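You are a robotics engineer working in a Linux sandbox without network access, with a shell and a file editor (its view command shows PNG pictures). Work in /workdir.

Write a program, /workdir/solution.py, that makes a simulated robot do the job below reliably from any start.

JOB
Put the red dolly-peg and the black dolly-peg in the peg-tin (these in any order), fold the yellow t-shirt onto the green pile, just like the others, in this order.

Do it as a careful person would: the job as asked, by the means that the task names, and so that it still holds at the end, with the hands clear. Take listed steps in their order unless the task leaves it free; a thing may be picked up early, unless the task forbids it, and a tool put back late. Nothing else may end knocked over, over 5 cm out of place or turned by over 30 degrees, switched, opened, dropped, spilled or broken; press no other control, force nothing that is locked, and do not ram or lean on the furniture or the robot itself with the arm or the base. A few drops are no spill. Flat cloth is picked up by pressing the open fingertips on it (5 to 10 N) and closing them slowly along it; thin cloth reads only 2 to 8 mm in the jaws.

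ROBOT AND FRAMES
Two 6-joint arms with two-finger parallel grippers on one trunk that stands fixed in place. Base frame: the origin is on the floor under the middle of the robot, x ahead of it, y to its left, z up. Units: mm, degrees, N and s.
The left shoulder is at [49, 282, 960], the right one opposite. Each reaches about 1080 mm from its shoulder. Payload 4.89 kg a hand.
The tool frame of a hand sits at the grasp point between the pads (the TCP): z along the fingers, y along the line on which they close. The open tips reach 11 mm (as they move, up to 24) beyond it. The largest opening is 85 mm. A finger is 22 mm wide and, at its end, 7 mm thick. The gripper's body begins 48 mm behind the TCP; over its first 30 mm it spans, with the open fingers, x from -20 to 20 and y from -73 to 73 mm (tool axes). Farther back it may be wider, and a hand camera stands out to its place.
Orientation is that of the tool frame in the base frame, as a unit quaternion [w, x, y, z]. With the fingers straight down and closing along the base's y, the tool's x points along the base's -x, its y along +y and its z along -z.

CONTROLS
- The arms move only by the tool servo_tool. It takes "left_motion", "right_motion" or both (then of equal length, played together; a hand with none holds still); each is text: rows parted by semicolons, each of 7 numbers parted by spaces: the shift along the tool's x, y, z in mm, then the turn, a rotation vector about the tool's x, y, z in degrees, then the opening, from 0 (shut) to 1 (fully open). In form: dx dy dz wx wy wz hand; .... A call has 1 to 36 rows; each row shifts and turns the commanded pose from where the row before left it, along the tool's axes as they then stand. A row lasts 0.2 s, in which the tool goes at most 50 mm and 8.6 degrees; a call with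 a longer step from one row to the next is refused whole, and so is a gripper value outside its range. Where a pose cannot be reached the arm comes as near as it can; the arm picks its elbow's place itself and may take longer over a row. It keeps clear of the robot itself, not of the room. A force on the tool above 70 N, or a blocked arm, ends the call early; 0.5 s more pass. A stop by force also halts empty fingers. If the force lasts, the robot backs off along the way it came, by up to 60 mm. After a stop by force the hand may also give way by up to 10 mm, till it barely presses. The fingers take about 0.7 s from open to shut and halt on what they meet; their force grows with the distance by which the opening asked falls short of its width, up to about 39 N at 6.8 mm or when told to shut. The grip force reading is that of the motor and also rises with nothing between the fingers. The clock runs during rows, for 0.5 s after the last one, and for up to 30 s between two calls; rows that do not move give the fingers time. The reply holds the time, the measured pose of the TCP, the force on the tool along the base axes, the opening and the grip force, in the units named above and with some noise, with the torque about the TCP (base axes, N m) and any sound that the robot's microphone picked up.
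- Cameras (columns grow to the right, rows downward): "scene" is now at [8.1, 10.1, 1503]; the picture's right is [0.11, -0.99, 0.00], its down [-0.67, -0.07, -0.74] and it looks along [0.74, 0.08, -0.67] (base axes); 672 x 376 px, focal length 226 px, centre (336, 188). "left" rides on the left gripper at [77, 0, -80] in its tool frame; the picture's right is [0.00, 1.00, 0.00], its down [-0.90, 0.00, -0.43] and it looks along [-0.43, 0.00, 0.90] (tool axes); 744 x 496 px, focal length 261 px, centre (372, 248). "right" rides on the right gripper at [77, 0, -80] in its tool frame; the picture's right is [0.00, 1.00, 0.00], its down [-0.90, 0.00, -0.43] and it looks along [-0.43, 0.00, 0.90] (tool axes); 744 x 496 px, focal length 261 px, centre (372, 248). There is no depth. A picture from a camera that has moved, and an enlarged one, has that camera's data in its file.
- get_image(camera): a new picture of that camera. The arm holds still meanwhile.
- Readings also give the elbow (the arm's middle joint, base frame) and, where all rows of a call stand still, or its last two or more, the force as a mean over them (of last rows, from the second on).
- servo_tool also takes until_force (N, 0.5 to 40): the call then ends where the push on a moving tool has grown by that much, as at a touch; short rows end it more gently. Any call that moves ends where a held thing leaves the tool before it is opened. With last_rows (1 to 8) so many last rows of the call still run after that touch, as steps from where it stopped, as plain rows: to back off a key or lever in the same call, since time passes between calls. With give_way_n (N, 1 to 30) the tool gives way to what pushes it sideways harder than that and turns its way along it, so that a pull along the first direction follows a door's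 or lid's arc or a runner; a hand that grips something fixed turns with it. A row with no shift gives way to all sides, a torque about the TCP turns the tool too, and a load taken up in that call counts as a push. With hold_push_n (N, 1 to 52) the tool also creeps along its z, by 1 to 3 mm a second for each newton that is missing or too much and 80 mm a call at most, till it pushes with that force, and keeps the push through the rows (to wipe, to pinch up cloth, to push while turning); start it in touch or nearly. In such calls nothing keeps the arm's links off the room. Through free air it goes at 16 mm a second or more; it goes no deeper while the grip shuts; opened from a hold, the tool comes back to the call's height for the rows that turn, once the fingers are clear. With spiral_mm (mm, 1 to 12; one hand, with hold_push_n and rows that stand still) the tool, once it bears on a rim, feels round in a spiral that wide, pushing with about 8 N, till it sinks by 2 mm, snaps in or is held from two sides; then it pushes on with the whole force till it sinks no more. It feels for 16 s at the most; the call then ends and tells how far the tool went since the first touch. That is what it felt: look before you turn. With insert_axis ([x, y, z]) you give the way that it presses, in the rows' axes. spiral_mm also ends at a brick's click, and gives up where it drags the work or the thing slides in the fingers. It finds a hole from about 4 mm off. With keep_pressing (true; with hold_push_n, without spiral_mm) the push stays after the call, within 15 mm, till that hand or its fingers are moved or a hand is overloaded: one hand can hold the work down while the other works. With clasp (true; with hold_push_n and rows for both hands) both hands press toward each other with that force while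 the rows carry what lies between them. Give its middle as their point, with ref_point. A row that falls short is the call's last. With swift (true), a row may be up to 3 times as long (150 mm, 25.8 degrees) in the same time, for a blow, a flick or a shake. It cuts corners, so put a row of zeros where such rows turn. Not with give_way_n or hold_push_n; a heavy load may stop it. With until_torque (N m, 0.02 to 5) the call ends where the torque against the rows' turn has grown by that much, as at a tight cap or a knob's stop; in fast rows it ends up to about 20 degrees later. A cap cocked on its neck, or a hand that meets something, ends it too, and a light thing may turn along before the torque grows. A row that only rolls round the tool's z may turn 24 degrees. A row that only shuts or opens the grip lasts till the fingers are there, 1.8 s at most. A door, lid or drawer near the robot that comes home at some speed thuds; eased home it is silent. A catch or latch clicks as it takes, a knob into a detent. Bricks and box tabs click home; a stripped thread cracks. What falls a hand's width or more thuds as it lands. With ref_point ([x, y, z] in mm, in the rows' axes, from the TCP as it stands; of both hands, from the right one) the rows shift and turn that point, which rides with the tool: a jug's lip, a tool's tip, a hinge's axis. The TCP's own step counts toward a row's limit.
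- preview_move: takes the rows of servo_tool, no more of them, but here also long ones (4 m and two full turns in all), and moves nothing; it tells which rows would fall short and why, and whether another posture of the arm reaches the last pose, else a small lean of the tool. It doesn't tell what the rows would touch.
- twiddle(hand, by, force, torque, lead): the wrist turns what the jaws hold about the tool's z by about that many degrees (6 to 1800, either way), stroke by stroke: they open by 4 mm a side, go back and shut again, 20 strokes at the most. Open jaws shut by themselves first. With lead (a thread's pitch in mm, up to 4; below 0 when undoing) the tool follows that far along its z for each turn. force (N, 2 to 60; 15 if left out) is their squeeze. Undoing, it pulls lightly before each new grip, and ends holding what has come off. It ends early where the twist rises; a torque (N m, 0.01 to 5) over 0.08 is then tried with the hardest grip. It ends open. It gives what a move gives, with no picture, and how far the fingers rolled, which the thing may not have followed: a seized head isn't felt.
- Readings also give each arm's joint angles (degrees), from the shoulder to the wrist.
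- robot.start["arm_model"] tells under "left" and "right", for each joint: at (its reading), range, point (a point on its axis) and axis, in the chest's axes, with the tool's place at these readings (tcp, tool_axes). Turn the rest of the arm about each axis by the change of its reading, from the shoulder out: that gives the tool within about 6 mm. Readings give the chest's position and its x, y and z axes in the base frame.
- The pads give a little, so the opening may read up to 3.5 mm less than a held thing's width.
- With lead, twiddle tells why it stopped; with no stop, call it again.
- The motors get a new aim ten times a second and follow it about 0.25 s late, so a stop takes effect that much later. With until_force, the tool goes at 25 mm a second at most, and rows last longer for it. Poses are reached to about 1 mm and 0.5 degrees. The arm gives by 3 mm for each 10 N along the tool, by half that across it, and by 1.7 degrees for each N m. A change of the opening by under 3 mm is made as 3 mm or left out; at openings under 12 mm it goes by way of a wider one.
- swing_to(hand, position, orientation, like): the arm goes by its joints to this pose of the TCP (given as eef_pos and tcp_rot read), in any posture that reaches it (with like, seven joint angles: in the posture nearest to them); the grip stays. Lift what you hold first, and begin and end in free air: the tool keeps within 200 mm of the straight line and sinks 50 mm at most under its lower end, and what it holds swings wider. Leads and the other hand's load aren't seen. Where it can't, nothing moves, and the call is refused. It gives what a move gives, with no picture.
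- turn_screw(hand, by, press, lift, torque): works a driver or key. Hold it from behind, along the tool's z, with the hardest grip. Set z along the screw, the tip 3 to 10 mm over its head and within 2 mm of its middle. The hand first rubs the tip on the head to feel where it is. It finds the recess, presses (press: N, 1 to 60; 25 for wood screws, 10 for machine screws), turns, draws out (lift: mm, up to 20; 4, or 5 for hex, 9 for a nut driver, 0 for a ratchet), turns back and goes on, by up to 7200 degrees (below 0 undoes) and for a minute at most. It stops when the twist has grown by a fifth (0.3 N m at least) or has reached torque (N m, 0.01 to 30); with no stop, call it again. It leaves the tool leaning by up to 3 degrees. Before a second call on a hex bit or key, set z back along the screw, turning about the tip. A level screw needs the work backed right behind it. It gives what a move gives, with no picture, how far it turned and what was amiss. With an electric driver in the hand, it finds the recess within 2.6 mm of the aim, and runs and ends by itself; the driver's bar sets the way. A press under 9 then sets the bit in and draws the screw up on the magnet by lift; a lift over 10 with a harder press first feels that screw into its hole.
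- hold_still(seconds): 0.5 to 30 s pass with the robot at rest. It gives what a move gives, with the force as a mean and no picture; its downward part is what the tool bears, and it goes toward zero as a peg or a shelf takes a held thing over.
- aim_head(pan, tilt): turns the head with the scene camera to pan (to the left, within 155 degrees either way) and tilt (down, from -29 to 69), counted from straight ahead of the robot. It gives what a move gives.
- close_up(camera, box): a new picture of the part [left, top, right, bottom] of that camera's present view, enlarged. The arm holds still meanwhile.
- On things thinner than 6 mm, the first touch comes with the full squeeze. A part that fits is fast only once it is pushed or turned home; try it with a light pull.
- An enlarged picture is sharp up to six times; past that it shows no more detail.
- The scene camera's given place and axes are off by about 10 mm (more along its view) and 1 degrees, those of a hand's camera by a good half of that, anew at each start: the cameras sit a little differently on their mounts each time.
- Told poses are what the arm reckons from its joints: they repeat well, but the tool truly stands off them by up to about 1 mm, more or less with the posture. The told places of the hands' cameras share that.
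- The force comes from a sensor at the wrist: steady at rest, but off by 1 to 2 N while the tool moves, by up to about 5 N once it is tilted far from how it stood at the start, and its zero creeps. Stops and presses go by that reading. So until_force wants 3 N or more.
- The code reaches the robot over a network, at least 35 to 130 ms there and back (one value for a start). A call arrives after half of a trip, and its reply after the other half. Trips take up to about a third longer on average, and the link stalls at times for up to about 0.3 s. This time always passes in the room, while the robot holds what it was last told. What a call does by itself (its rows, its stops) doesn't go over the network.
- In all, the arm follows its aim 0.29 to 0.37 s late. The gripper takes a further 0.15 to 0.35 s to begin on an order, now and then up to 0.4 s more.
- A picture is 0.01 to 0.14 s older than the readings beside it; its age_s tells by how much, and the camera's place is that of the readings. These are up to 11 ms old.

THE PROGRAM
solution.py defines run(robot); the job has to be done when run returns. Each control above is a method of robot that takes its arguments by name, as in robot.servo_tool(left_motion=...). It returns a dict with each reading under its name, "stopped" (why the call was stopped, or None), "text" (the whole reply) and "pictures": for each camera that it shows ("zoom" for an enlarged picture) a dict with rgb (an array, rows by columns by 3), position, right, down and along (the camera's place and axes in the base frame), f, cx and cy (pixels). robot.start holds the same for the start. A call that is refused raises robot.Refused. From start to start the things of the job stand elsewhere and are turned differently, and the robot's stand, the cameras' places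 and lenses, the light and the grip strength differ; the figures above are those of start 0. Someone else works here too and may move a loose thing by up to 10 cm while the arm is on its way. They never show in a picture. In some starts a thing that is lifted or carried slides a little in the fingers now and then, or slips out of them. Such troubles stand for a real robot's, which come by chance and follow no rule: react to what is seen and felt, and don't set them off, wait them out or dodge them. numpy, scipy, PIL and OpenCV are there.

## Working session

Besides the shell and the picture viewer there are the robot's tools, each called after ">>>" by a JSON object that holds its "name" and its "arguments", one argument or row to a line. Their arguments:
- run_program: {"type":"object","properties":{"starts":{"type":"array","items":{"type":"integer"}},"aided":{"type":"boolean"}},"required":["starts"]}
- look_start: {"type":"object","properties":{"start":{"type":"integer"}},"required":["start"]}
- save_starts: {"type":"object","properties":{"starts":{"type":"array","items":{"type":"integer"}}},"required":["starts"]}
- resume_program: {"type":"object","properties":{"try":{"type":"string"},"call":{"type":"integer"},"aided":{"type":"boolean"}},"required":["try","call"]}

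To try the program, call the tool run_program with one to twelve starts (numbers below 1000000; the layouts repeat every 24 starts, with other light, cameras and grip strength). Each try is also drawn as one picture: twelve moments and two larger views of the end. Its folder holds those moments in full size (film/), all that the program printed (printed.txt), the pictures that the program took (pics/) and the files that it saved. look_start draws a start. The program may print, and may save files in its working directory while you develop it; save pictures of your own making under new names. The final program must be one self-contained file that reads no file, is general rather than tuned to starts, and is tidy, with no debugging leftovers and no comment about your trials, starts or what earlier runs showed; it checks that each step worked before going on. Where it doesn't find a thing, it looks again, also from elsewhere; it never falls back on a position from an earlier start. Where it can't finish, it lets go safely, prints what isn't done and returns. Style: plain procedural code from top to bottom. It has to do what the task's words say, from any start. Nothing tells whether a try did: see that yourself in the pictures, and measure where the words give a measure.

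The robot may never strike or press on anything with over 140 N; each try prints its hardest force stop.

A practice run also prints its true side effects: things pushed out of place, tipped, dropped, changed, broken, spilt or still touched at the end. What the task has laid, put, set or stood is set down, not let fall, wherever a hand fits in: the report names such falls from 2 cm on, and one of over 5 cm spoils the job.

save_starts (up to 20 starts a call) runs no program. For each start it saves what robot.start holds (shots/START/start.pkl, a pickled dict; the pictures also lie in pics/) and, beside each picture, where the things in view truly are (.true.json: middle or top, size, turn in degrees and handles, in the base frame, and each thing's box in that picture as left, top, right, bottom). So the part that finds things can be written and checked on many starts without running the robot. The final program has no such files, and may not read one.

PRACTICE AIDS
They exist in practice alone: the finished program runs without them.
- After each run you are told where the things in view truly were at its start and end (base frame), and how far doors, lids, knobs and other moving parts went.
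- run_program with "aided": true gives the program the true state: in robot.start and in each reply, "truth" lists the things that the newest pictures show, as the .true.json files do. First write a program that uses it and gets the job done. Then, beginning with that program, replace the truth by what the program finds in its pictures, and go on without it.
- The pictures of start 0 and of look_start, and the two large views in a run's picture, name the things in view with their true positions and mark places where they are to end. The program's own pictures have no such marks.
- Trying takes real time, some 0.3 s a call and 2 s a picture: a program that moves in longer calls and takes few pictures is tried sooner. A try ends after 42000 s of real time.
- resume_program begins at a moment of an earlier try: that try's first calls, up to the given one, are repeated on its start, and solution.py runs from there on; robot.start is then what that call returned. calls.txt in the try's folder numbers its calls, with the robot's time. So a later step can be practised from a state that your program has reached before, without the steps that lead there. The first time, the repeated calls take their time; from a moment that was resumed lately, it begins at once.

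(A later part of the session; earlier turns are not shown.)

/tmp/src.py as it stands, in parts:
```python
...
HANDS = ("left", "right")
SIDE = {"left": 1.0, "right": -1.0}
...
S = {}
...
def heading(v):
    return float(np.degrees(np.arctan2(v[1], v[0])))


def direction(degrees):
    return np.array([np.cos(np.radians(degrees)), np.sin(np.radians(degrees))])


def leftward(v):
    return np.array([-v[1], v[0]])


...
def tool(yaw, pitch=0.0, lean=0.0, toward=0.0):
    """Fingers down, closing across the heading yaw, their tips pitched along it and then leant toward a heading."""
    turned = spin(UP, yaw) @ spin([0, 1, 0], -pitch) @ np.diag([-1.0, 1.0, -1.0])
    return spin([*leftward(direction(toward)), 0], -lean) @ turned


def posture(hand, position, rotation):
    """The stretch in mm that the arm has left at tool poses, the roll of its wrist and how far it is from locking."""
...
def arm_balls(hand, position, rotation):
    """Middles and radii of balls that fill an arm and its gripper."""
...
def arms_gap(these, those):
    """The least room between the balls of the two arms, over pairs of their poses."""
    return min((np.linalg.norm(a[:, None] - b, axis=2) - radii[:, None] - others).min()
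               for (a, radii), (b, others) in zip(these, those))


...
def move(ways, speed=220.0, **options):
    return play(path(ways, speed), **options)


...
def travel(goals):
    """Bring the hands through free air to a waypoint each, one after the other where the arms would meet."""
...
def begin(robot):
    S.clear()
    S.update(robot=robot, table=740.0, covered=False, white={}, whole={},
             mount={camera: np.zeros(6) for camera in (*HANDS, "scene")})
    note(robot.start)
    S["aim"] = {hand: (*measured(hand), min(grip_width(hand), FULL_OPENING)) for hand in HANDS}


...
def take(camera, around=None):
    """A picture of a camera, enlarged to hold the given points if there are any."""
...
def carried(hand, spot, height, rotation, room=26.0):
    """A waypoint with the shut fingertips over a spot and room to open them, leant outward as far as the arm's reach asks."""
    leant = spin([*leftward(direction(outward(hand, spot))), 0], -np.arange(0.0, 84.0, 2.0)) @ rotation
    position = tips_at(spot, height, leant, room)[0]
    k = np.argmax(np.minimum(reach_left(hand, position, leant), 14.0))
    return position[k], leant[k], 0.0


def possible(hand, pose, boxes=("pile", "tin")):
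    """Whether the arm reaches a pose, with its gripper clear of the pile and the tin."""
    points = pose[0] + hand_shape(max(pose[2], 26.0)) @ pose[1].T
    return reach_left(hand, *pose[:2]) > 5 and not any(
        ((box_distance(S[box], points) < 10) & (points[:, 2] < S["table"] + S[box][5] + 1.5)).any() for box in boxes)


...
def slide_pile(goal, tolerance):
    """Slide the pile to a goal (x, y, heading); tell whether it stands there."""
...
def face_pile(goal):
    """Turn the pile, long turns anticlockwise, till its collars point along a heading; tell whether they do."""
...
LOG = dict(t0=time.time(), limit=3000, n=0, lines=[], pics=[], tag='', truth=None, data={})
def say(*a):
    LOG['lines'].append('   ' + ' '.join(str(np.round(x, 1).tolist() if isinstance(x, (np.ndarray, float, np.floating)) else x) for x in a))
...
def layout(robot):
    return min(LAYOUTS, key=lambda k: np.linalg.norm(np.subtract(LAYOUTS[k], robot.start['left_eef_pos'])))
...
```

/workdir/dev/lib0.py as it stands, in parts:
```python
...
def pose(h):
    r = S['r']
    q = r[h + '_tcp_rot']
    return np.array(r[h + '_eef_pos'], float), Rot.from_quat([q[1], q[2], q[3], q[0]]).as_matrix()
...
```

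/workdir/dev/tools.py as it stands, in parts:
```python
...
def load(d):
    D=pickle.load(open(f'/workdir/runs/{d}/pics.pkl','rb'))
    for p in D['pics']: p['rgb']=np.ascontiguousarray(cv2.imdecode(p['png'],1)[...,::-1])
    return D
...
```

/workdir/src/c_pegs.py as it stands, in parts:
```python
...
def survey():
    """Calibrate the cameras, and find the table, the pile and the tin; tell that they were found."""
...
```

```bash
cd /workdir && cat > dev/tw.py <<'E'
import glob,re,sys,numpy as np
wrap=lambda a:(a+180)%360-180
for r in sorted(glob.glob('runs/01[4567]_*')):
    try: lines=open(r+'/log.txt').read().split('\n')
    except Exception: continue
    last=None; act=None; out=[]; 
    for l in lines:
        l=l.strip()
        if l.startswith('pile '):
            t=eval(l[l.index('] [')+2:]); t=sorted(t,key=lambda a:-a[0][2])
            if len(t)==2:
                h=np.radians(t[0][1]+90); d=np.subtract(t[0][0],t[1][0])[:2]
                s=(wrap(t[0][1]-t[1][1]),d@[np.cos(h),np.sin(h)],d@[-np.sin(h),np.cos(h)])
                if act or last is None: out.append('%s tw%+d al%+d la%+d'%(act or '',*np.round(s)))
                last=s
            elif act: out.append(act+' ?')
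            act=None
        elif l.startswith('cage '):
            v=l.split(None,4); act='C%d%s'%(float(v[2]),v[4].replace(' ',''))
        elif l.startswith('push '): act='P'
        elif l.startswith(('laid','neat','lay ')): out.append('**'+l[:4])
    if out: print(r[5:],' | '.join(out))
E
python3 dev/tw.py | grep -E '^01[67]'; grep -vE '^\s+(pile|cage|push)' runs/017_start13/log.txt | tail -30 | cut -c1-200
```

```text
016_start10  tw+2 al+6 la-6 | P tw+2 al+5 la-5 | **lay  | **lay  | **lay  | P tw+4 al+4 la-3 | P tw+3 al+2 la-2 | C-90[20,33,20,20] tw+4 al+2 la-3 | C-52[20,20,20,20] tw+3 al-3 la+1 | C40[20,20,20,20] tw+2 al+2 la+1 | C90[20,20,20,20] tw+5 al+2 la+4 | C10[20,20,20,20] tw+5 al+2 la+1 | P tw+4 al+1 la+3 | P tw+5 al+3 la+1
016_start11  tw+3 al+1 la-4 | P tw+3 al+1 la-2 | **lay  | **lay  | **lay  | P tw+0 al+1 la-3 | C40[20,20,10,10] tw+0 al+6 la+1 | C90[20,20,20,20] tw+2 al+4 la+2 | C43[20,20,20,20] tw+2 al-2 la+0 | C40[20,20,20,20] tw+2 al+8 la+0 | C90[22,20,20,20] tw+4 al+4 la-4 | C50[21,20,20,20] tw+4 al-1 la-5 | P tw+4 al-1 la-6
016_start12 **lay  | **lay  | **lay  |  tw+2 al+0 la-6 | P tw+1 al+2 la-5 | C-60[10,35,20,20] tw+1 al+7 la-2 | C-90[10,30,20,20] tw+1 al+5 la-6 | C-45[20,20,20,20] tw+0 al+1 la-3 | C-120[10,21,10,10] tw-5 al+3 la-4 | C-35[20,20,20,20] tw-4 al-2 la-5 | P tw-4 al-2 la-5
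016_start14  tw+3 al-1 la-9 | P tw+3 al-1 la-7 | **lay  | **lay  | **lay  | P tw+2 al-1 la-8 | C30[20,20,20,19] tw+1 al+6 la-2 | C100[24,20,20,15] tw+1 al+4 la-4 | C34[21,20,20,20] tw+2 al-3 la-4 | C40[20,20,20,18] tw+1 al+3 la-1 | C90[24,20,20,18] tw+6 al+11 la+2 | C52[21,20,20,20] tw+7 al+4 la-5 | P tw+6 al+3 la-5
016_start15 **lay  | **lay  | **lay  |  tw+3 al+3 la-4 | P tw+4 al+3 la-1 | C-100[10,33,20,20] tw+2 al+2 la-1 | C-66[20,27,20,20] tw-3 al-5 la-13 | C40[20,20,10,10] tw+0 al+1 la-4 | C90[23,20,20,20] tw+1 al+2 la-3 | C31[22,20,20,20] tw+2 al+0 la-3 | P tw+1 al-2 la-1
016_start17 **lay  | **lay  | **lay  |  tw+2 al+2 la-1 | P tw+2 al+1 la+4 | C-120[10,31,20,20] tw+0 al+1 la-4 | C-55[20,23,20,20] tw+1 al-3 la-2 | C40[20,20,20,20] tw+0 al+2 la-1 | C100[21,20,20,20] tw+0 al+3 la-2 | C33[20,20,20,20] tw+0 al-2 la+3 | P tw+0 al-2 la+3
016_start18 **lay  | **lay  | **lay  | **lay  | **lay  |  tw+3 al+1 la-4 | P tw+0 al-1 la-3 | C40[20,20,20,20] tw+0 al+5 la+1 | C100[21,20,10,10] tw+1 al+1 la-2 | C39[20,20,20,20] tw+1 al-4 la+0
016_start20  tw+3 al+3 la-2 | P tw+3 al+3 la-3 | **lay  | **lay  | **lay  | P tw+4 al+3 la-2 | C-100[10,31,20,20] tw+4 al-1 la+0 | C-63[20,25,20,20] tw+3 al-6 la+2 | C40[20,20,20,20] tw+3 al+3 la+3 | C90[23,20,20,20] tw+3 al-1 la+3 | C30[21,20,20,20] tw+3 al-4 la+4 | P tw+3 al-5 la+4
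016_start22  tw+3 al+1 la+3 | P tw+3 al+1 la+4 | **lay  | **lay  | **lay  | P tw+1 al-1 la+5 | C60[10,10,20,15] tw+0 al+2 la-1 | C90[23,20,20,15] tw+1 al+3 la+0 | C41[21,20,20,20] tw+1 al-1 la+1 | C50[20,20,20,16] tw+1 al+11 la-1 | C90[23,20,20,15] tw+2 al+2 la-4 | C34[21,20,20,20] tw+2 al-3 la+1
016_start3  tw+3 al+2 la+1 | P tw+2 al+2 la+4 | **lay  | **lay  | **lay  | P tw+2 al+1 la+0 | C40[20,20,20,20] tw+2 al+4 la-1 | C100[21,20,20,20] tw+3 al+5 la-3 | C39[20,20,20,20] tw+3 al-1 la-3 | C40[20,20,20,20] tw+2 al+10 la-1 | C90[20,20,20,20] tw+4 al+7 la-3 | C39[20,20,20,20] tw+4 al+2 la+1 | P tw+4 al+3 la+4
016_start4  tw+3 al+2 la-1 | P tw+3 al+2 la+0 | **lay  | **lay  | **lay  | P tw+2 al+0 la-3 | C40[20,20,10,10] tw+2 al+3 la-2 | C90[20,20,20,20] tw+6 al+9 la+3 | C39[20,20,20,20] tw+4 al+0 la+4 | C40[20,20,20,20] tw+4 al+6 la+4 | C80[22,20,20,20] tw+4 al+0 la+4 | C45[22,20,20,20] tw+3 al-5 la+2 | P tw+3 al-5 la+4
016_start8 **lay  | **lay  | **lay  |  tw+3 al+1 la-4 | P tw+0 al-1 la-3 | C40[20,20,10,10] tw+1 al+5 la+2 | C90[21,20,20,20] tw+3 al+3 la+2 | C45[20,20,20,20] tw+2 al-1 la+2 | C40[20,20,20,20] tw+2 al+6 la+2 | C90[22,20,20,20] tw+4 al+4 la+2 | C48[21,20,20,20] tw+3 al-3 la-2 | P tw+3 al-5 la-5
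017_start0  tw+3 al+2 la+0 | P tw+3 al+2 la+1 | **lay  | **lay  | **lay  | **lay  | **lay  | **lay  | **lay  | **lay  | P tw+1 al+1 la+6 | C-120[10,35,20,20] tw-1 al+0 la+0 | C-51[20,24,20,20] tw-4 al-7 la-12 | **neat | C40[20,20,20,20] tw-2 al-2 la-1 | C90[21,20,20,20] tw+1 al+3 la+3 | C37[20,20,20,20] tw+0 al-2 la+6 | P tw+0 al-4 la+6 | **neat
017_start12 **lay  | **lay  | **lay  |  tw+2 al+0 la-6 | P tw+0 al+2 la-1 | C20[20,20,20,20] tw+0 al+6 la+1 | C100[20,20,20,20] tw+1 al+3 la-1 | C38[20,20,20,20] tw+1 al-1 la+0 | **neat | C-30[15,33,20,20] tw+1 al+3 la-3 | C-100[10,33,20,20] tw+1 al+2 la-1 | C-30[20,20,20,20] tw+1 al-3 la-1 | P tw+2 al-4 la-3 | **neat
017_start13 **lay  | **lay  | **lay  | **lay  | **lay  | **lay  |  tw+3 al+2 la-3 | P tw+1 al+3 la+2 | C20[20,20,20,20] tw+0 al+7 la+2 | C90[21,20,20,20] tw+0 al+5 la+3 | C52[20,20,20,20] tw+1 al+1 la+3 | **neat | C-30[16,32,20,20] tw-2 al+4 la-6 | C-100[10,31,20,20] tw-22 al-7 la-11 | C-32[20,20,20,20] tw-29 al+1 la+1 | P tw-29 al+1 la-8 | **neat
017_start16  tw+3 al+0 la-4 | P tw+1 al+0 la-4 | **lay  | **lay  | **lay  | P tw+1 al+0 la+3 | C110[23,20,20,20] tw+2 al+3 la+1 | C44[20,20,20,20] tw+2 al-2 la+1 | **neat | C-30[20,37,20,20] tw+2 al+3 la-1 | C-100[20,34,20,20] tw+2 al+2 la+0 | C-35[20,20,20,20] tw+1 al-2 la+3 | P tw+2 al-1 la+4 | P tw+1 al-4 la+1 | **neat
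017_start19  tw+3 al-1 la-8 | P tw+3 al-2 la-6 | **lay  | **lay  | **lay  | P tw+2 al-1 la-7 | C30[20,20,20,20] tw+1 al+6 la-1 | C100[20,20,10,10] tw+3 al+0 la-7 | C36[20,20,20,20] tw+3 al-6 la-7 | **neat | C-40[20,34,20,20] tw+1 al+1 la-3 | C-100[20,32,20,20] tw+2 al-1 la+1 | C-37[20,20,20,20] tw+2 al-7 la-6 | P tw+2 al-8 la-7 | **neat
017_start2  tw+2 al+0 la-5 | P tw+3 al+0 la-3 | **lay  | **lay  | **lay  | P tw+1 al-2 la-5 | C30[20,20,20,20] tw+1 al+4 la+1 | C100[23,20,20,20] tw+3 al+4 la+0 | C46[21,20,20,20] tw+2 al+0 la+0 | **neat | P tw+1 al-1 la-3 | **lay  | **lay  | **lay  | **lay  | **lay  | **lay  | **lay  | **lay  | **lay  | **lay 
017_start21  tw+3 al+4 la-2 | P tw+3 al+2 la+0 | **lay  | **lay  | **lay  | P tw+2 al+5 la+2 | C110[24,20,10,10] tw+7 al+8 la-2 | C46[20,20,20,20] tw+6 al+1 la-1 | **neat | C-30[20,36,20,20] tw+3 al+6 la-1 | C-100[20,36,20,20] tw+2 al+0 la+4 | C-30[20,20,20,20] tw+2 al-2 la+7 | P tw+1 al-3 la+8 | **neat
017_start22  tw+3 al+1 la+3 | P tw+3 al+1 la+5 | **lay  | **lay  | **lay  | **lay  | **lay  | **lay  | **lay  | **lay  | **lay  | **lay  | **lay  | **lay 
017_start23  tw+2 al+4 la-2 | P tw+3 al+2 la+0 | **lay  | **lay  | **lay  | P tw+2 al+5 la+2 | C110[21,20,20,20] tw+3 al+3 la-2 | C39[20,20,20,20] tw+3 al-3 la-2 | **neat | C-40[10,32,20,20] tw+2 al+4 la+0 | C-90[20,32,20,20] tw+1 al+0 la+1 | C-25[20,20,20,20] tw+1 al-3 la+5 | P tw+1 al-5 la+3 | **neat
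017_start6 **lay  | **lay  | **lay  |  tw+3 al+5 la-7 | P tw+3 al+5 la-4 | P tw+3 al-2 la-1 | C-100[20,33,20,20] tw+3 al-3 la+4 | C-51[20,20,20,20] tw-2 al-12 la-10 | C40[20,20,20,20] tw-1 al-6 la-1 | C100[20,20,20,20] tw-1 al-1 la+1 | C17[20,20,20,20] tw-1 al-2 la-2 | P tw-2 al-2 la-7 | P tw-3 al+12 la-4
017_start7  tw+3 al+2 la-1 | P tw+3 al+2 la+0 | **lay  | **lay  | **lay  | P tw+1 al+0 la+3 | P tw+1 al-2 la+4 | C-120[20,34,10,10] tw-2 al+1 la-1 | C-42[20,20,20,20] tw-4 al-7 la-9 | **neat | C40[20,20,20,20] tw-1 al-2 la+0 | C100[21,20,20,20] tw-1 al-1 la-2 | C36[20,20,20,20] tw-2 al-6 la+4 | P tw-1 al-7 la+5 | **neat | P tw-1 al-5 la+2 | **lay  | **lay  | **lay  | **lay  | **lay  | **lay  | **lay  | **lay  | **lay  | **lay  | **lay  | **lay  | **lay 
017_start9 **lay  | **lay  | **lay  |  tw+2 al+1 la+0 | P tw+1 al+0 la+5 | P tw+1 al-1 la+4 | C-120[10,31,10,10] tw+0 al+0 la-4 | C-53[20,21,20,20] tw-3 al-6 la-11 | **neat | C40[20,20,10,10] tw-1 al-2 la-2 | C90[21,20,20,20] tw+0 al+3 la+0 | C34[20,20,20,20] tw+0 al-2 la+4 | P tw-4 al-4 la-7 | P tw-4 al-4 la-6 | **neat
#303 t=579.0 real 10 rows 10 {'swift': True} l [707.2, -115.1, 1128.2] F[0.2, -0.4, 0.2] w85.1 g0 r [728.3, -439.4, 1133.5] F[-0.8, -0.4, -0.2] w85.1 g0 
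#304 get_image left {'centre': [737, -286, 794], 'top_z': 814, 'own_corners': [[653, -277, 791], [683, -237, 792], [761, -223, 791], [687, -304, 790]], 'lies_open': 0.3, 'neck': [633, -223, 781]}
#305 get_image right {'centre': [737, -286, 794], 'top_z': 814, 'own_corners': [[653, -277, 791], [683, -237, 792], [761, -223, 791], [687, -304, 790]], 'lies_open': 0.3, 'neck': [633, -223, 781]}
#306 t=582.5 real 14 rows 11 {'swift': True} l [633.0, -162.2, 863.1] F[-0.2, -1.1, 0.8] w0.0 g29 r [835.8, -408.7, 870.2] F[-0.2, 0.1, 0.6] w0.0 g27 
#307 t=588.0 real 155 rows 24  l [863.0, -199.8, 863.0] F[-1.1, -1.2, 0.4] w0.0 g28 r [590.0, -362.4, 869.0] F[-1.3, -0.3, 0.3] w0.0 g28 
#308 t=590.8 real 9 rows 11 {'swift': True} l [706.9, -112.4, 1128.9] F[0.3, -0.5, -0.3] w85.1 g0 r [728.1, -437.0, 1133.7] F[-0.8, -0.8, 0.2] w85.1 g0 
#309 get_image left {'centre': [715, -285, 793], 'top_z': 814, 'own_corners': [[732, -204, 791], [769, -238, 791], [775, -316, 791], [703, -235, 791]], 'lies_open': 0.3, 'neck': [789, -187, 776]}
#310 get_image right {'centre': [715, -285, 793], 'top_z': 814, 'own_corners': [[732, -204, 791], [769, -238, 791], [775, -316, 791], [703, -235, 791]], 'lies_open': 0.3, 'neck': [789, -187, 776]}
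#311 t=594.3 real 12 rows 11 {'swift': True} l [637.6, -139.3, 864.6] F[0.1, -0.2, 1.1] w0.0 g26 r [773.4, -413.6, 870.1] F[-0.8, -0.5, 1.5] w0.0 g25 
#312 t=598.0 real 71 rows 15  l [725.8, -121.9, 865.1] F[0.3, -0.7, 0.4] w0.0 g26 r [685.3, -430.3, 869.8] F[-0.1, -0.6, 0.2] w0.0 g25 
#313 t=600.8 real 9 rows 9 {'swift': True} l [707.0, -105.6, 1129.0] F[0.0, -0.8, -0.6] w84.7 g0 r [728.5, -429.2, 1133.7] F[-0.5, -0.3, -0.1] w85.1 g0 
#314 get_image left {'centre': [716, -287, 793], 'top_z': 814, 'own_corners': [[776, -230, 791], [787, -279, 791], [748, -346, 791], [734, -239, 791]], 'lies_open': 0.3, 'neck': [832, -248, 775]}
#315 get_image right {'centre': [716, -287, 793], 'top_z': 814, 'own_corners': [[776, -230, 791], [787, -279, 791], [748, -346, 791], [734, -239, 791]], 'lies_open': 0.3, 'neck': [832, -248, 775]}
#316 t=602.2 real 3 rows 1  l [707.0, -113.8, 1128.0] F[0.2, -0.3, -0.3] w84.7 g0 r [728.1, -437.3, 1133.6] F[-0.5, -0.1, 0.0] w85.1 g0 
#317 get_image left {'centre': [716, -287, 793], 'top_z': 814, 'own_corners': [[776, -230, 791], [787, -279, 791], [748, -346, 791], [734, -239, 791]], 'lies_open': 0.3, 'neck': [832, -248, 775]}
#318 get_image right {'centre': [716, -287, 793], 'top_z': 814, 'own_corners': [[776, -230, 791], [787, -279, 791], [748, -346, 791], [734, -239, 791]], 'lies_open': 0.3, 'neck': [832, -248, 775]}
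#319 t=606.3 real 14 rows 11 {'swift': True} l [542.0, 612.3, 1134.1] F[0.0, -0.9, -0.9] w84.7 g0 r [677.9, -166.8, 865.9] F[0.0, 0.1, -0.3] w85.1 g0 
#320 t=612.0 real 116 rows 21  r [748.4, -403.4, 866.2] F[0.1, -0.4, -0.6] w85.1 g0 
#321 t=615.2 real 12 rows 12 {'swift': True} l [596.4, -216.7, 1127.8] F[0.5, 0.2, 0.3] w84.7 g0 r [725.9, -679.5, 1133.4] F[-0.3, -0.6, 0.2] w85.1 g0 
#322 get_image left {'centre': [787, -519, 793], 'top_z': 814, 'own_corners': [[847, -462, 791], [859, -511, 791], [820, -579, 791], [805, -471, 791]], 'lies_open': 0.3, 'neck': [903, -479, 775]}
#323 get_image right {'centre': [787, -519, 793], 'top_z': 814, 'own_corners': [[847, -462, 791], [859, -511, 791], [820, -579, 791], [805, -471, 791]], 'lies_open': 0.3, 'neck': [903, -479, 775]}
#324 t=616.6 real 4 rows 1  l [601.5, -210.3, 1128.0] F[-0.3, 0.0, -0.5] w84.7 g0 r [726.2, -664.8, 1133.2] F[-0.5, -0.2, 0.5] w85.1 g0 
#325 get_image left {'centre': [787, -519, 793], 'top_z': 814, 'own_corners': [[847, -462, 791], [859, -511, 791], [820, -579, 791], [805, -471, 791]], 'lies_open': 0.3, 'neck': [903, -479, 775]}
#326 get_image right {'centre': [787, -519, 793], 'top_z': 814, 'own_corners': [[847, -462, 791], [859, -511, 791], [820, -579, 791], [805, -471, 791]], 'lies_open': 0.3, 'neck': [903, -479, 775]}
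   face 528 [-3.2, -32.4] [24.0, 30.0]
   neat [[7.0, -4.0], [11.0, 3.0]] [88.0, 18.0, 84.0, 73.0] -7
#327 close_up scene {'centre': [787, -519, 793], 'top_z': 814, 'own_corners': [[847, -462, 791], [859, -511, 791], [820, -579, 791], [805, -471, 791]], 'lies_open': 0.3, 'neck': [903, -479, 775]}
#328 t=618.9 real 6 rows 1  l [600.3, -209.8, 1128.3] F[0.0, -0.4, -0.4] w84.7 g0 r [726.3, -665.2, 1133.1] F[-0.6, -0.5, 0.3] w85.1 g0 
#329 t=622.8 real 13 rows 12 {'swift': True} l [542.1, 612.1, 1133.7] F[-0.4, -0.4, -0.4] w84.7 g0 r [536.2, -610.3, 1133.0] F[-0.3, 0.1, 0.4] w85.1 g0 
#330 close_up scene {'centre': [787, -519, 793], 'top_z': 814, 'own_corners': [[847, -462, 791], [859, -511, 791], [820, -579, 791], [805, -471, 791]], 'lies_open': 0.3, 'neck': [903, -479, 775]}
```

```bash
cd /workdir && cat build.sh dev/dbg.py dev/e14.py; sed -n 55,125p src/f_pile.py; cat dev/tools.py | head -50
```

```text
#!/bin/sh
cd /workdir; cat src/*.py dev/dbg.py dev/$1.py > solution.py; python3 -c "import ast;ast.parse(open('solution.py').read())"; python3 -m pyflakes solution.py 2>/dev/null; wc -l solution.py

# ---- development only
import time, pickle
def _wrap_robot(robot):
    class W:
        Refused = robot.Refused
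        start = robot.start
        def __getattr__(self, name):
            f = getattr(robot, name)
            def call(**kw):
                if time.time() - LOG['t0'] > LOG['limit']: raise TimeoutError('dev time limit')
                t = time.time(); r = f(**kw); LOG['n'] += 1
                if r.get('truth'): LOG['truth'] = r['truth']
                if name in ('servo_tool', 'hold_still', 'swing_to'):
                    hs = [h for h in HANDS if h + '_motion' in kw] or HANDS
                    n = max([kw[h + '_motion'].count(';') + 1 for h in HANDS if h + '_motion' in kw] or [0])
                    LOG['lines'].append('#%d t=%.1f real %.0f rows %d %s ' % (LOG['n'], r['clock'], time.time() - t, n, {k: v for k, v in kw.items() if 'motion' not in k} or '') + ' '.join('%s %s F%s w%.1f g%.0f' % (h[0], r[h + '_eef_pos'], r[h + '_force'], r[h + '_grip_width'], r[h + '_finger_force']) for h in hs) + ' ' + (r['stopped'] or '')[:90] + ''.join(' | ' + l for l in r['text'].split('\n') if any(w in l for w in ('short', 'sound', 'heard', 'clear', 'slid', 'left the'))))
                elif name in ('get_image', 'close_up'):
                    y = [t for t in r.get('truth') or [] if 'yellow' in t['name']]
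                    LOG['lines'].append('#%d %s %s ' % (LOG['n'], name, kw['camera']) + (str({k: (np.array(v).astype(int).tolist() if k != 'lies_open' else v) for k, v in y[0].items() if k not in ('name', 'box', 'corners')}) if y else ''))
                    p = dict(list(r['pictures'].values())[0]) if len(r['pictures']) == 1 else dict(r['pictures']['zoom' if name == 'close_up' else kw['camera']])
                    p['png'] = cv2.imencode('.png', p.pop('rgb')[..., ::-1])[1]
                    p.update(n=LOG['n'], camera=kw['camera'], truth=r.get('truth'), reply={k: v for k, v in S['reply'].items() if k not in ('pictures', 'text', 'arm_model', 'truth')}, tag=LOG['tag'], table=S['table'], mount={k: v.copy() for k, v in S['mount'].items()}, white=dict(S['white']))
                    LOG['pics'].append(p)
                return r
            return call
    return W()
LOG = dict(t0=time.time(), limit=3000, n=0, lines=[], pics=[], tag='', truth=None, data={})
def say(*a):
    LOG['lines'].append('   ' + ' '.join(str(np.round(x, 1).tolist() if isinstance(x, (np.ndarray, float, np.floating)) else x) for x in a))
def tag(t):
    LOG['tag'] = t; say('==', t)
def truth(name):
    return [t for t in LOG['truth'] if name in t['name']][0]
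LAYOUTS = {0: [501, 251, 1065], 1: [572, 184, 1082], 2: [563, 345, 1028], 3: [616, 477, 1101], 4: [642, 328, 1091], 5: [533, 173, 1010], 6: [500, 253, 1098], 7: [589, 334, 1046], 8: [603, 254, 1076], 9: [680, 157, 1002], 10: [501, 252, 1075], 11: [584, 194, 1091], 12: [540, 342, 1048], 13: [544, 135, 1088], 14: [651, 407, 996], 15: [664, 418, 1036], 16: [561, 435, 1102], 17: [577, 224, 1075], 18: [607, 229, 1068], 19: [550, 544, 1031], 20: [453, 403, 1104], 21: [660, 432, 1077], 22: [590, 466, 1023], 23: [526, 349, 1061]}
def layout(robot):
    return min(LAYOUTS, key=lambda k: np.linalg.norm(np.subtract(LAYOUTS[k], robot.start['left_eef_pos'])))
final_run = run
def run(robot):
    t0 = time.time(); LOG['truth'] = robot.start.get('truth')
    try:
        main(_wrap_robot(robot))
    except Exception:
        import traceback; say(traceback.format_exc()); print(traceback.format_exc()[-500:])
    finally:
        open('log.txt', 'w').write('\n'.join(LOG['lines']) + '\n')
        pickle.dump(dict(pics=LOG['pics'], data=LOG['data']), open('pics.pkl', 'wb'))
        print('real %.0f' % (time.time() - t0))
def dev_look(what):
    t = LOG['tag']; LOG['tag'] = what
    c = above(S['pile'][:2], 40.0) if what in ('laid', 'end') else (held_spot('left') + held_spot('right')) / 2 + ((0, 0, -90) if what == 'hanging' else (60, 0, 0))
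    take('scene', [c + (x, y, z) for x in (-150, 150) for y in (-170, 170) for z in (-20, 20)])
    if what in ('open', 'gripped', 'hanging'): take('left'); take('right')
    LOG['tag'] = t
def fail_once(name, nth=1):
    f = globals()[name]; n = [0]
    def g(*a):
        r = f(*a); n[0] += 1
        if n[0] == nth: say('FORCED FAILURE', name); print('forced', name, end='; '); return None
        return r
    globals()[name] = g
def vary(v):
    if 'top' in v: globals().update(zip(('SHOULDER_ACROSS', 'SHOULDER_INSET', 'SHOULDER_OPENING'), v['top']))
    if 'fail' in v: fail_once(*v['fail'])
    say('variant', v)
def main(robot):
    k = layout(robot); LOG['limit'] = 15000
    f = put_pegs_in_tin
    def pegs(done):
        f(done); say('edges', np.array(S['edges']), 'tin', S['tin'], 'pile', S['pile'], 'done', done)
    globals()['put_pegs_in_tin'] = pegs
    vary(VARIANTS.get(k, {}))
    final_run(robot); dev_look('end')
    print((S['pile'] - S['home'])[:3].round())
VARIANTS = {21: {}, 19: {}, 12: {}, 23: dict(top=(76., 10., 36.)), 9: dict(top=(70., 12., 42.)), 16: dict(top=(73., 8., 42.)), 22: dict(top=(76., 10., 36.)),
            0: dict(fail=('good_packet', 1), top=(70., 12., 42.)), 2: dict(fail=('lies_neatly', 1)), 7: dict(fail=('lies_neatly', 2), top=(73., 8., 42.)),
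            13: dict(fail=('fold_side', 2)), 6: dict(fail=('grip_packet', 1), top=(76., 10., 36.))}
    return False


def twisting_way(hand, inward, stroke, pitch, flip):
    """Waypoints on which shut fingertips push low on one side of the pile, near its corner, and go round with it."""
    pile = S["pile"]
    depth, side = pile[3:5][::-1 if round((inward - pile[2]) / 90) % 2 else 1] / 2
    stations = [(0.0, 26.0, 100.0), (0.0, 26.0, 4.0)] + [(share, 0.0, 4.0) for share in np.linspace(0.0, 1.0, 9)]
    way = []
    for share, gap, height in stations + [(1.0, 24.0, 8.0), (1.0, 28.0, 100.0)]:
        facing = direction(inward + share * (stroke + 3.0 * np.sign(stroke)))
        spot = pile[:2] - (depth + 8.0 + gap) * facing - np.sign(stroke) * (side - 35.0) * leftward(facing)
        way.append(carried(hand, spot, height, tool(heading(flip * facing), flip * pitch), 0.0))
        fingers = way[-1][1][:, 2]
        if not possible(hand, way[-1], ["tin"]) or fingers[:2] @ facing < 0.15 or fingers[2] > -0.8:
            return None
    return way if np.abs(np.diff([posture(hand, *pose[:2])[1] for pose in way])).max() < 90 else None


def turn_pile(turn):
    """Twist the pile on the spot between both hands, by as much of a turn as the arms allow in one stroke."""
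    pile = S["pile"]
    for stroke in np.sign(turn) * np.array([size for size in (abs(turn), *range(120, 0, -10)) if size <= min(abs(turn), 120)]):
        for inward in pile[2] + np.arange(0.0, 360.0, 90.0):
            options = [[way for pitch in (20.0, 10.0) for flip in (1, -1)
                        for way in [twisting_way(hand, inward + 90 * (1 - SIDE[hand]), stroke, pitch, flip)] if way] for hand in HANDS]
            for ways in itertools.product(*options):
                if arms_gap(*([arm_balls(hand, *pose[:2]) for pose in way] for hand, way in zip(HANDS, ways))) > 55:
                    say('cage', turn, stroke, wrap(inward), [round(np.degrees(np.arccos(-w[k][1][2, 2]))) for w in ways for k in (2, -3)])
                    travel({hand: way[0] for hand, way in zip(HANDS, ways)})
                    move({hand: way[1:] for hand, way in zip(HANDS, ways)}, speed=130.0)
                    S["pile"] = pile + np.array([0, 0, stroke, 0, 0, 0])
                    return True
    return False


def slide_pile(goal, tolerance):
    """Slide the pile to a goal (x, y, heading); tell whether it stands there."""
    for pushes in range(6):
        pile = look_at_pile()
        if np.linalg.norm(goal[:2] - pile[:2]) < tolerance:
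            return True
        if pushes == 5 or not push_pile(goal[:2] - pile[:2], wrap(goal[2] - pile[2])):
            return False


def face_pile(goal):
    """Turn the pile, long turns anticlockwise, till its collars point along a heading; tell whether they do."""
    for strokes in range(7):
        turn = wrap(goal - S["pile"][2] - 60.0) + 60.0
        if abs(turn) < 8.0:
            return True
        if strokes == 6 or not (turn_pile(turn) or (turn > 120 and turn_pile(turn - 360.0))):
            return False
        look_at_pile()


def make_room():
    """Slide the pile aside if it stands where the shirt is to be spread."""
    pile, y = S["pile"], max(-435.0, S["edges"][1] + 135)
    if pile[1] > y + 35:
        slide_pile(np.array([min(pile[0], S["edges"][0] + 190), y, pile[2]]), 35.0)


def fetch_pile(y):
    """Slide the pile to a y near the table's edge, where both hands reach it, and turn its collars to the robot."""
    slide_pile(np.array([S["edges"][0] + 150, y, S["pile"][2]]), 25.0)
    if not face_pile(180.0) and abs(wrap(S["pile"][2] - 180.0)) > 20:
        raise GiveUp("the pile could not be turned")


import pickle,numpy as np,cv2,sys,glob,os
sys.path.insert(0,'/workdir')
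from mont import mont
def load(d):
    D=pickle.load(open(f'/workdir/runs/{d}/pics.pkl','rb'))
    for p in D['pics']: p['rgb']=np.ascontiguousarray(cv2.imdecode(p['png'],1)[...,::-1])
    return D
def bgr(p,label=None):
    im=np.ascontiguousarray((p['rgb'] if isinstance(p,dict) else p)[...,::-1])
    if label is None and isinstance(p,dict): label='%d %s'%(p['n'],p['tag'])
    if label: cv2.putText(im,label,(4,22),0,.7,(0,0,0),4);cv2.putText(im,label,(4,22),0,.7,(255,255,255),1)
    return im
def runs(n):
    return sorted([os.path.basename(d) for d in glob.glob('/workdir/runs/%03d_*'%n)],key=lambda s:int(s.split('start')[1].split('_')[0]))
```

```bash
cd /workdir && cat > dev/e15.py <<'E'
TW = dict(height=4.0, inset=35.0, pitches=(20.0, 10.0))
def twisting_way(hand, inward, stroke, pitch, flip):
    pile = S["pile"]
    depth, side = pile[3:5][::-1 if round((inward - pile[2]) / 90) % 2 else 1] / 2
    h = TW['height']
    stations = [(0.0, 26.0, 100.0), (0.0, 26.0, h)] + [(share, 0.0, h) for share in np.linspace(0.0, 1.0, 9)]
    way = []
    for share, gap, height in stations + [(1.0, 24.0, 8.0), (1.0, 28.0, 100.0)]:
        facing = direction(inward + share * (stroke + 3.0 * np.sign(stroke)))
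        spot = pile[:2] - (depth + 8.0 + gap) * facing - np.sign(stroke) * (side - TW['inset']) * leftward(facing)
        way.append(carried(hand, spot, height, tool(heading(flip * facing), flip * pitch), 0.0))
        fingers = way[-1][1][:, 2]
        if not possible(hand, way[-1], ["tin"]) or fingers[:2] @ facing < 0.15 or fingers[2] > -0.8:
            return None
    return way if np.abs(np.diff([posture(hand, *pose[:2])[1] for pose in way])).max() < 90 else None
def turn_pile(turn):
    pile = S["pile"]
    for stroke in np.sign(turn) * np.array([size for size in (abs(turn), *range(120, 0, -10)) if size <= min(abs(turn), 120)]):
        for inward in pile[2] + np.arange(0.0, 360.0, 90.0):
            options = [[way for pitch in TW['pitches'] for flip in (1, -1)
                        for way in [twisting_way(hand, inward + 90 * (1 - SIDE[hand]), stroke, pitch, flip)] if way] for hand in HANDS]
            for ways in itertools.product(*options):
                if arms_gap(*([arm_balls(hand, *pose[:2]) for pose in way] for hand, way in zip(HANDS, ways))) > 55:
                    say('cage', turn, stroke, wrap(inward), [round(np.degrees(np.arccos(-w[k][1][2, 2]))) for w in ways for k in (2, -3)])
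                    travel({hand: way[0] for hand, way in zip(HANDS, ways)})
                    if TW['look']:
                        move({hand: way[1:-2] for hand, way in zip(HANDS, ways)}, speed=130.0)
                        LOG['tag'] = 'touch'; take('left'); take('right'); LOG['tag'] = ''
                        move({hand: way[-2:] for hand, way in zip(HANDS, ways)}, speed=130.0)
                    else:
                        move({hand: way[1:] for hand, way in zip(HANDS, ways)}, speed=130.0)
                    S["pile"] = pile + np.array([0, 0, stroke, 0, 0, 0])
                    return True
    return False
VS = dict(A=(4., 35., (20., 10.)), B=(2., 35., (10.,)), C=(2., 35., (20., 10.)), E=(2., 50., (20., 10.)), F=(4., 24., (20., 10.)), G=(2., 35., (30., 20., 10.)))
ORDER = {4: 'ACB', 21: 'AEG', 14: 'BFA', 10: 'CGE', 1: 'EAF', 0: 'FBC', 13: 'GCA', 3: 'CEB', 11: 'BGF', 19: 'EFC', 2: 'GAE', 8: 'FBG'}
def main(robot):
    k = layout(robot); LOG['limit'] = 6000
    begin(robot); survey()
    slide_pile(np.array([S["edges"][0] + 150, -275.0, S["pile"][2]]), 25.0)
    for n, name in enumerate(ORDER[k]):
        TW.update(zip(('height', 'inset', 'pitches'), VS[name]), look=n == 0); say('variant', name)
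        goal = 180.0 * (n + 1)
        face_pile(goal + 20); face_pile(goal)
        if np.linalg.norm(S['pile'][:2] - (S["edges"][0] + 150, -275.0)) > 35:
            slide_pile(np.array([S["edges"][0] + 150, -275.0, S["pile"][2]]), 25.0)
E
./build.sh e15; grep -n -i 'peg' shots/4/pics/000_scene.true.json | head -1 | cut -c1-10; python3 - <<'E'
import json,glob
for k in (4,21,14,10,1,0,13,3,11,19,2,8):
    t=json.load(open(glob.glob(f'/workdir/shots/{k}/pics/*scene*.true.json')[0]))['things']
    print(k,[(x['name'][:5],x.get('centre',x.get('top'))[:2]) for x in t if 'dolly' in x['name']])
E
```

```text
1928 solution.py
1:{"time_s
4 [('red d', [839.0, 117.0]), ('black', [794.0, -55.0])]
21 [('red d', [671.0, -21.0]), ('black', [741.0, 199.0])]
14 [('red d', [680.0, -19.0]), ('black', [874.0, 99.0])]
10 [('red d', [708.0, 195.0]), ('black', [697.0, -20.0])]
1 [('red d', [721.0, 0.0]), ('black', [698.0, -199.0])]
0 [('red d', [729.0, 54.0]), ('black', [738.0, -31.0])]
13 [('red d', [662.0, -170.0]), ('black', [728.0, -332.0])]
3 [('red d', [721.0, 126.0]), ('black', [830.0, 236.0])]
11 [('red d', [716.0, 57.0]), ('black', [650.0, -22.0])]
19 [('red d', [722.0, 255.0]), ('black', [681.0, 389.0])]
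2 [('red d', [721.0, 109.0]), ('black', [657.0, -40.0])]
8 [('red d', [761.0, 11.0]), ('black', [756.0, -79.0])]
```

```bash
cd /workdir && ls dev/bak018 && diff -rq src dev/bak018; python3 - <<'E'
import json,glob
for k in range(24):
    t=json.load(open(glob.glob(f'/workdir/shots/{k}/pics/*scene*.true.json')[0]))['things']
    p=[x.get('centre',x.get('top'))[:2] for x in t if 'dolly' in x['name']]
    print(k,p,'ok' if len(p)==2 and min(q[1] for q in p)>-60 else '')
E
tail -16 dev/e15.py
```

```text
a_base.py
b_see.py
c_pegs.py
d_shirt.py
e_cloth.py
f_pile.py
g_fold.py
h_run.py
0 [[729.0, 54.0], [738.0, -31.0]] ok
1 [[721.0, 0.0], [698.0, -199.0]] 
2 [[721.0, 109.0], [657.0, -40.0]] ok
3 [[721.0, 126.0], [830.0, 236.0]] ok
4 [[839.0, 117.0], [794.0, -55.0]] ok
5 [[873.0, -181.0], [689.0, 97.0]] 
6 [[767.0, 31.0], [764.0, -114.0]] 
7 [[670.0, -2.0], [789.0, 127.0]] ok
8 [[761.0, 11.0], [756.0, -79.0]] 
9 [[680.0, -178.0], [800.0, -306.0]] 
10 [[708.0, 195.0], [697.0, -20.0]] ok
11 [[716.0, 57.0], [650.0, -22.0]] ok
12 [[891.0, 74.0], [784.0, 13.0]] ok
13 [[662.0, -170.0], [728.0, -332.0]] 
14 [[680.0, -19.0], [874.0, 99.0]] ok
15 [[748.0, -10.0], [759.0, 87.0]] ok
16 [[719.0, 212.0], [763.0, 84.0]] ok
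17 [[694.0, -8.0], [815.0, -27.0]] ok
18 [[755.0, -223.0], [713.0, 108.0]] 
19 [[722.0, 255.0], [681.0, 389.0]] ok
20 [[713.0, 171.0], [671.0, 297.0]] ok
21 [[671.0, -21.0], [741.0, 199.0]] ok
22 [[847.0, 186.0], [707.0, 216.0]] ok
23 [[642.0, 248.0], [741.0, 161.0]] ok
                        move({hand: way[1:] for hand, way in zip(HANDS, ways)}, speed=130.0)
                    S["pile"] = pile + np.array([0, 0, stroke, 0, 0, 0])
                    return True
    return False
VS = dict(A=(4., 35., (20., 10.)), B=(2., 35., (10.,)), C=(2., 35., (20., 10.)), E=(2., 50., (20., 10.)), F=(4., 24., (20., 10.)), G=(2., 35., (30., 20., 10.)))
ORDER = {4: 'ACB', 21: 'AEG', 14: 'BFA', 10: 'CGE', 1: 'EAF', 0: 'FBC', 13: 'GCA', 3: 'CEB', 11: 'BGF', 19: 'EFC', 2: 'GAE', 8: 'FBG'}
def main(robot):
    k = layout(robot); LOG['limit'] = 6000
    begin(robot); survey()
    slide_pile(np.array([S["edges"][0] + 150, -275.0, S["pile"][2]]), 25.0)
    for n, name in enumerate(ORDER[k]):
        TW.update(zip(('height', 'inset', 'pitches'), VS[name]), look=n == 0); say('variant', name)
        goal = 180.0 * (n + 1)
        face_pile(goal + 20); face_pile(goal)
        if np.linalg.norm(S['pile'][:2] - (S["edges"][0] + 150, -275.0)) > 35:
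            slide_pile(np.array([S["edges"][0] + 150, -275.0, S["pile"][2]]), 25.0)
```

```bash
cd /workdir && sed -i "s/ 1: 'EAF'/ 16: 'EAF'/; s/ 13: 'GCA'/ 12: 'GCA'/; s/ 8: 'FBG'/ 23: 'FBG'/" dev/e15.py && ./build.sh e15 && grep -n "^ORDER" solution.py
```

```text
1928 solution.py
1918:ORDER = {4: 'ACB', 21: 'AEG', 14: 'BFA', 10: 'CGE', 16: 'EAF', 0: 'FBC', 12: 'GCA', 3: 'CEB', 11: 'BGF', 19: 'EFC', 2: 'GAE', 23: 'FBG'}
```

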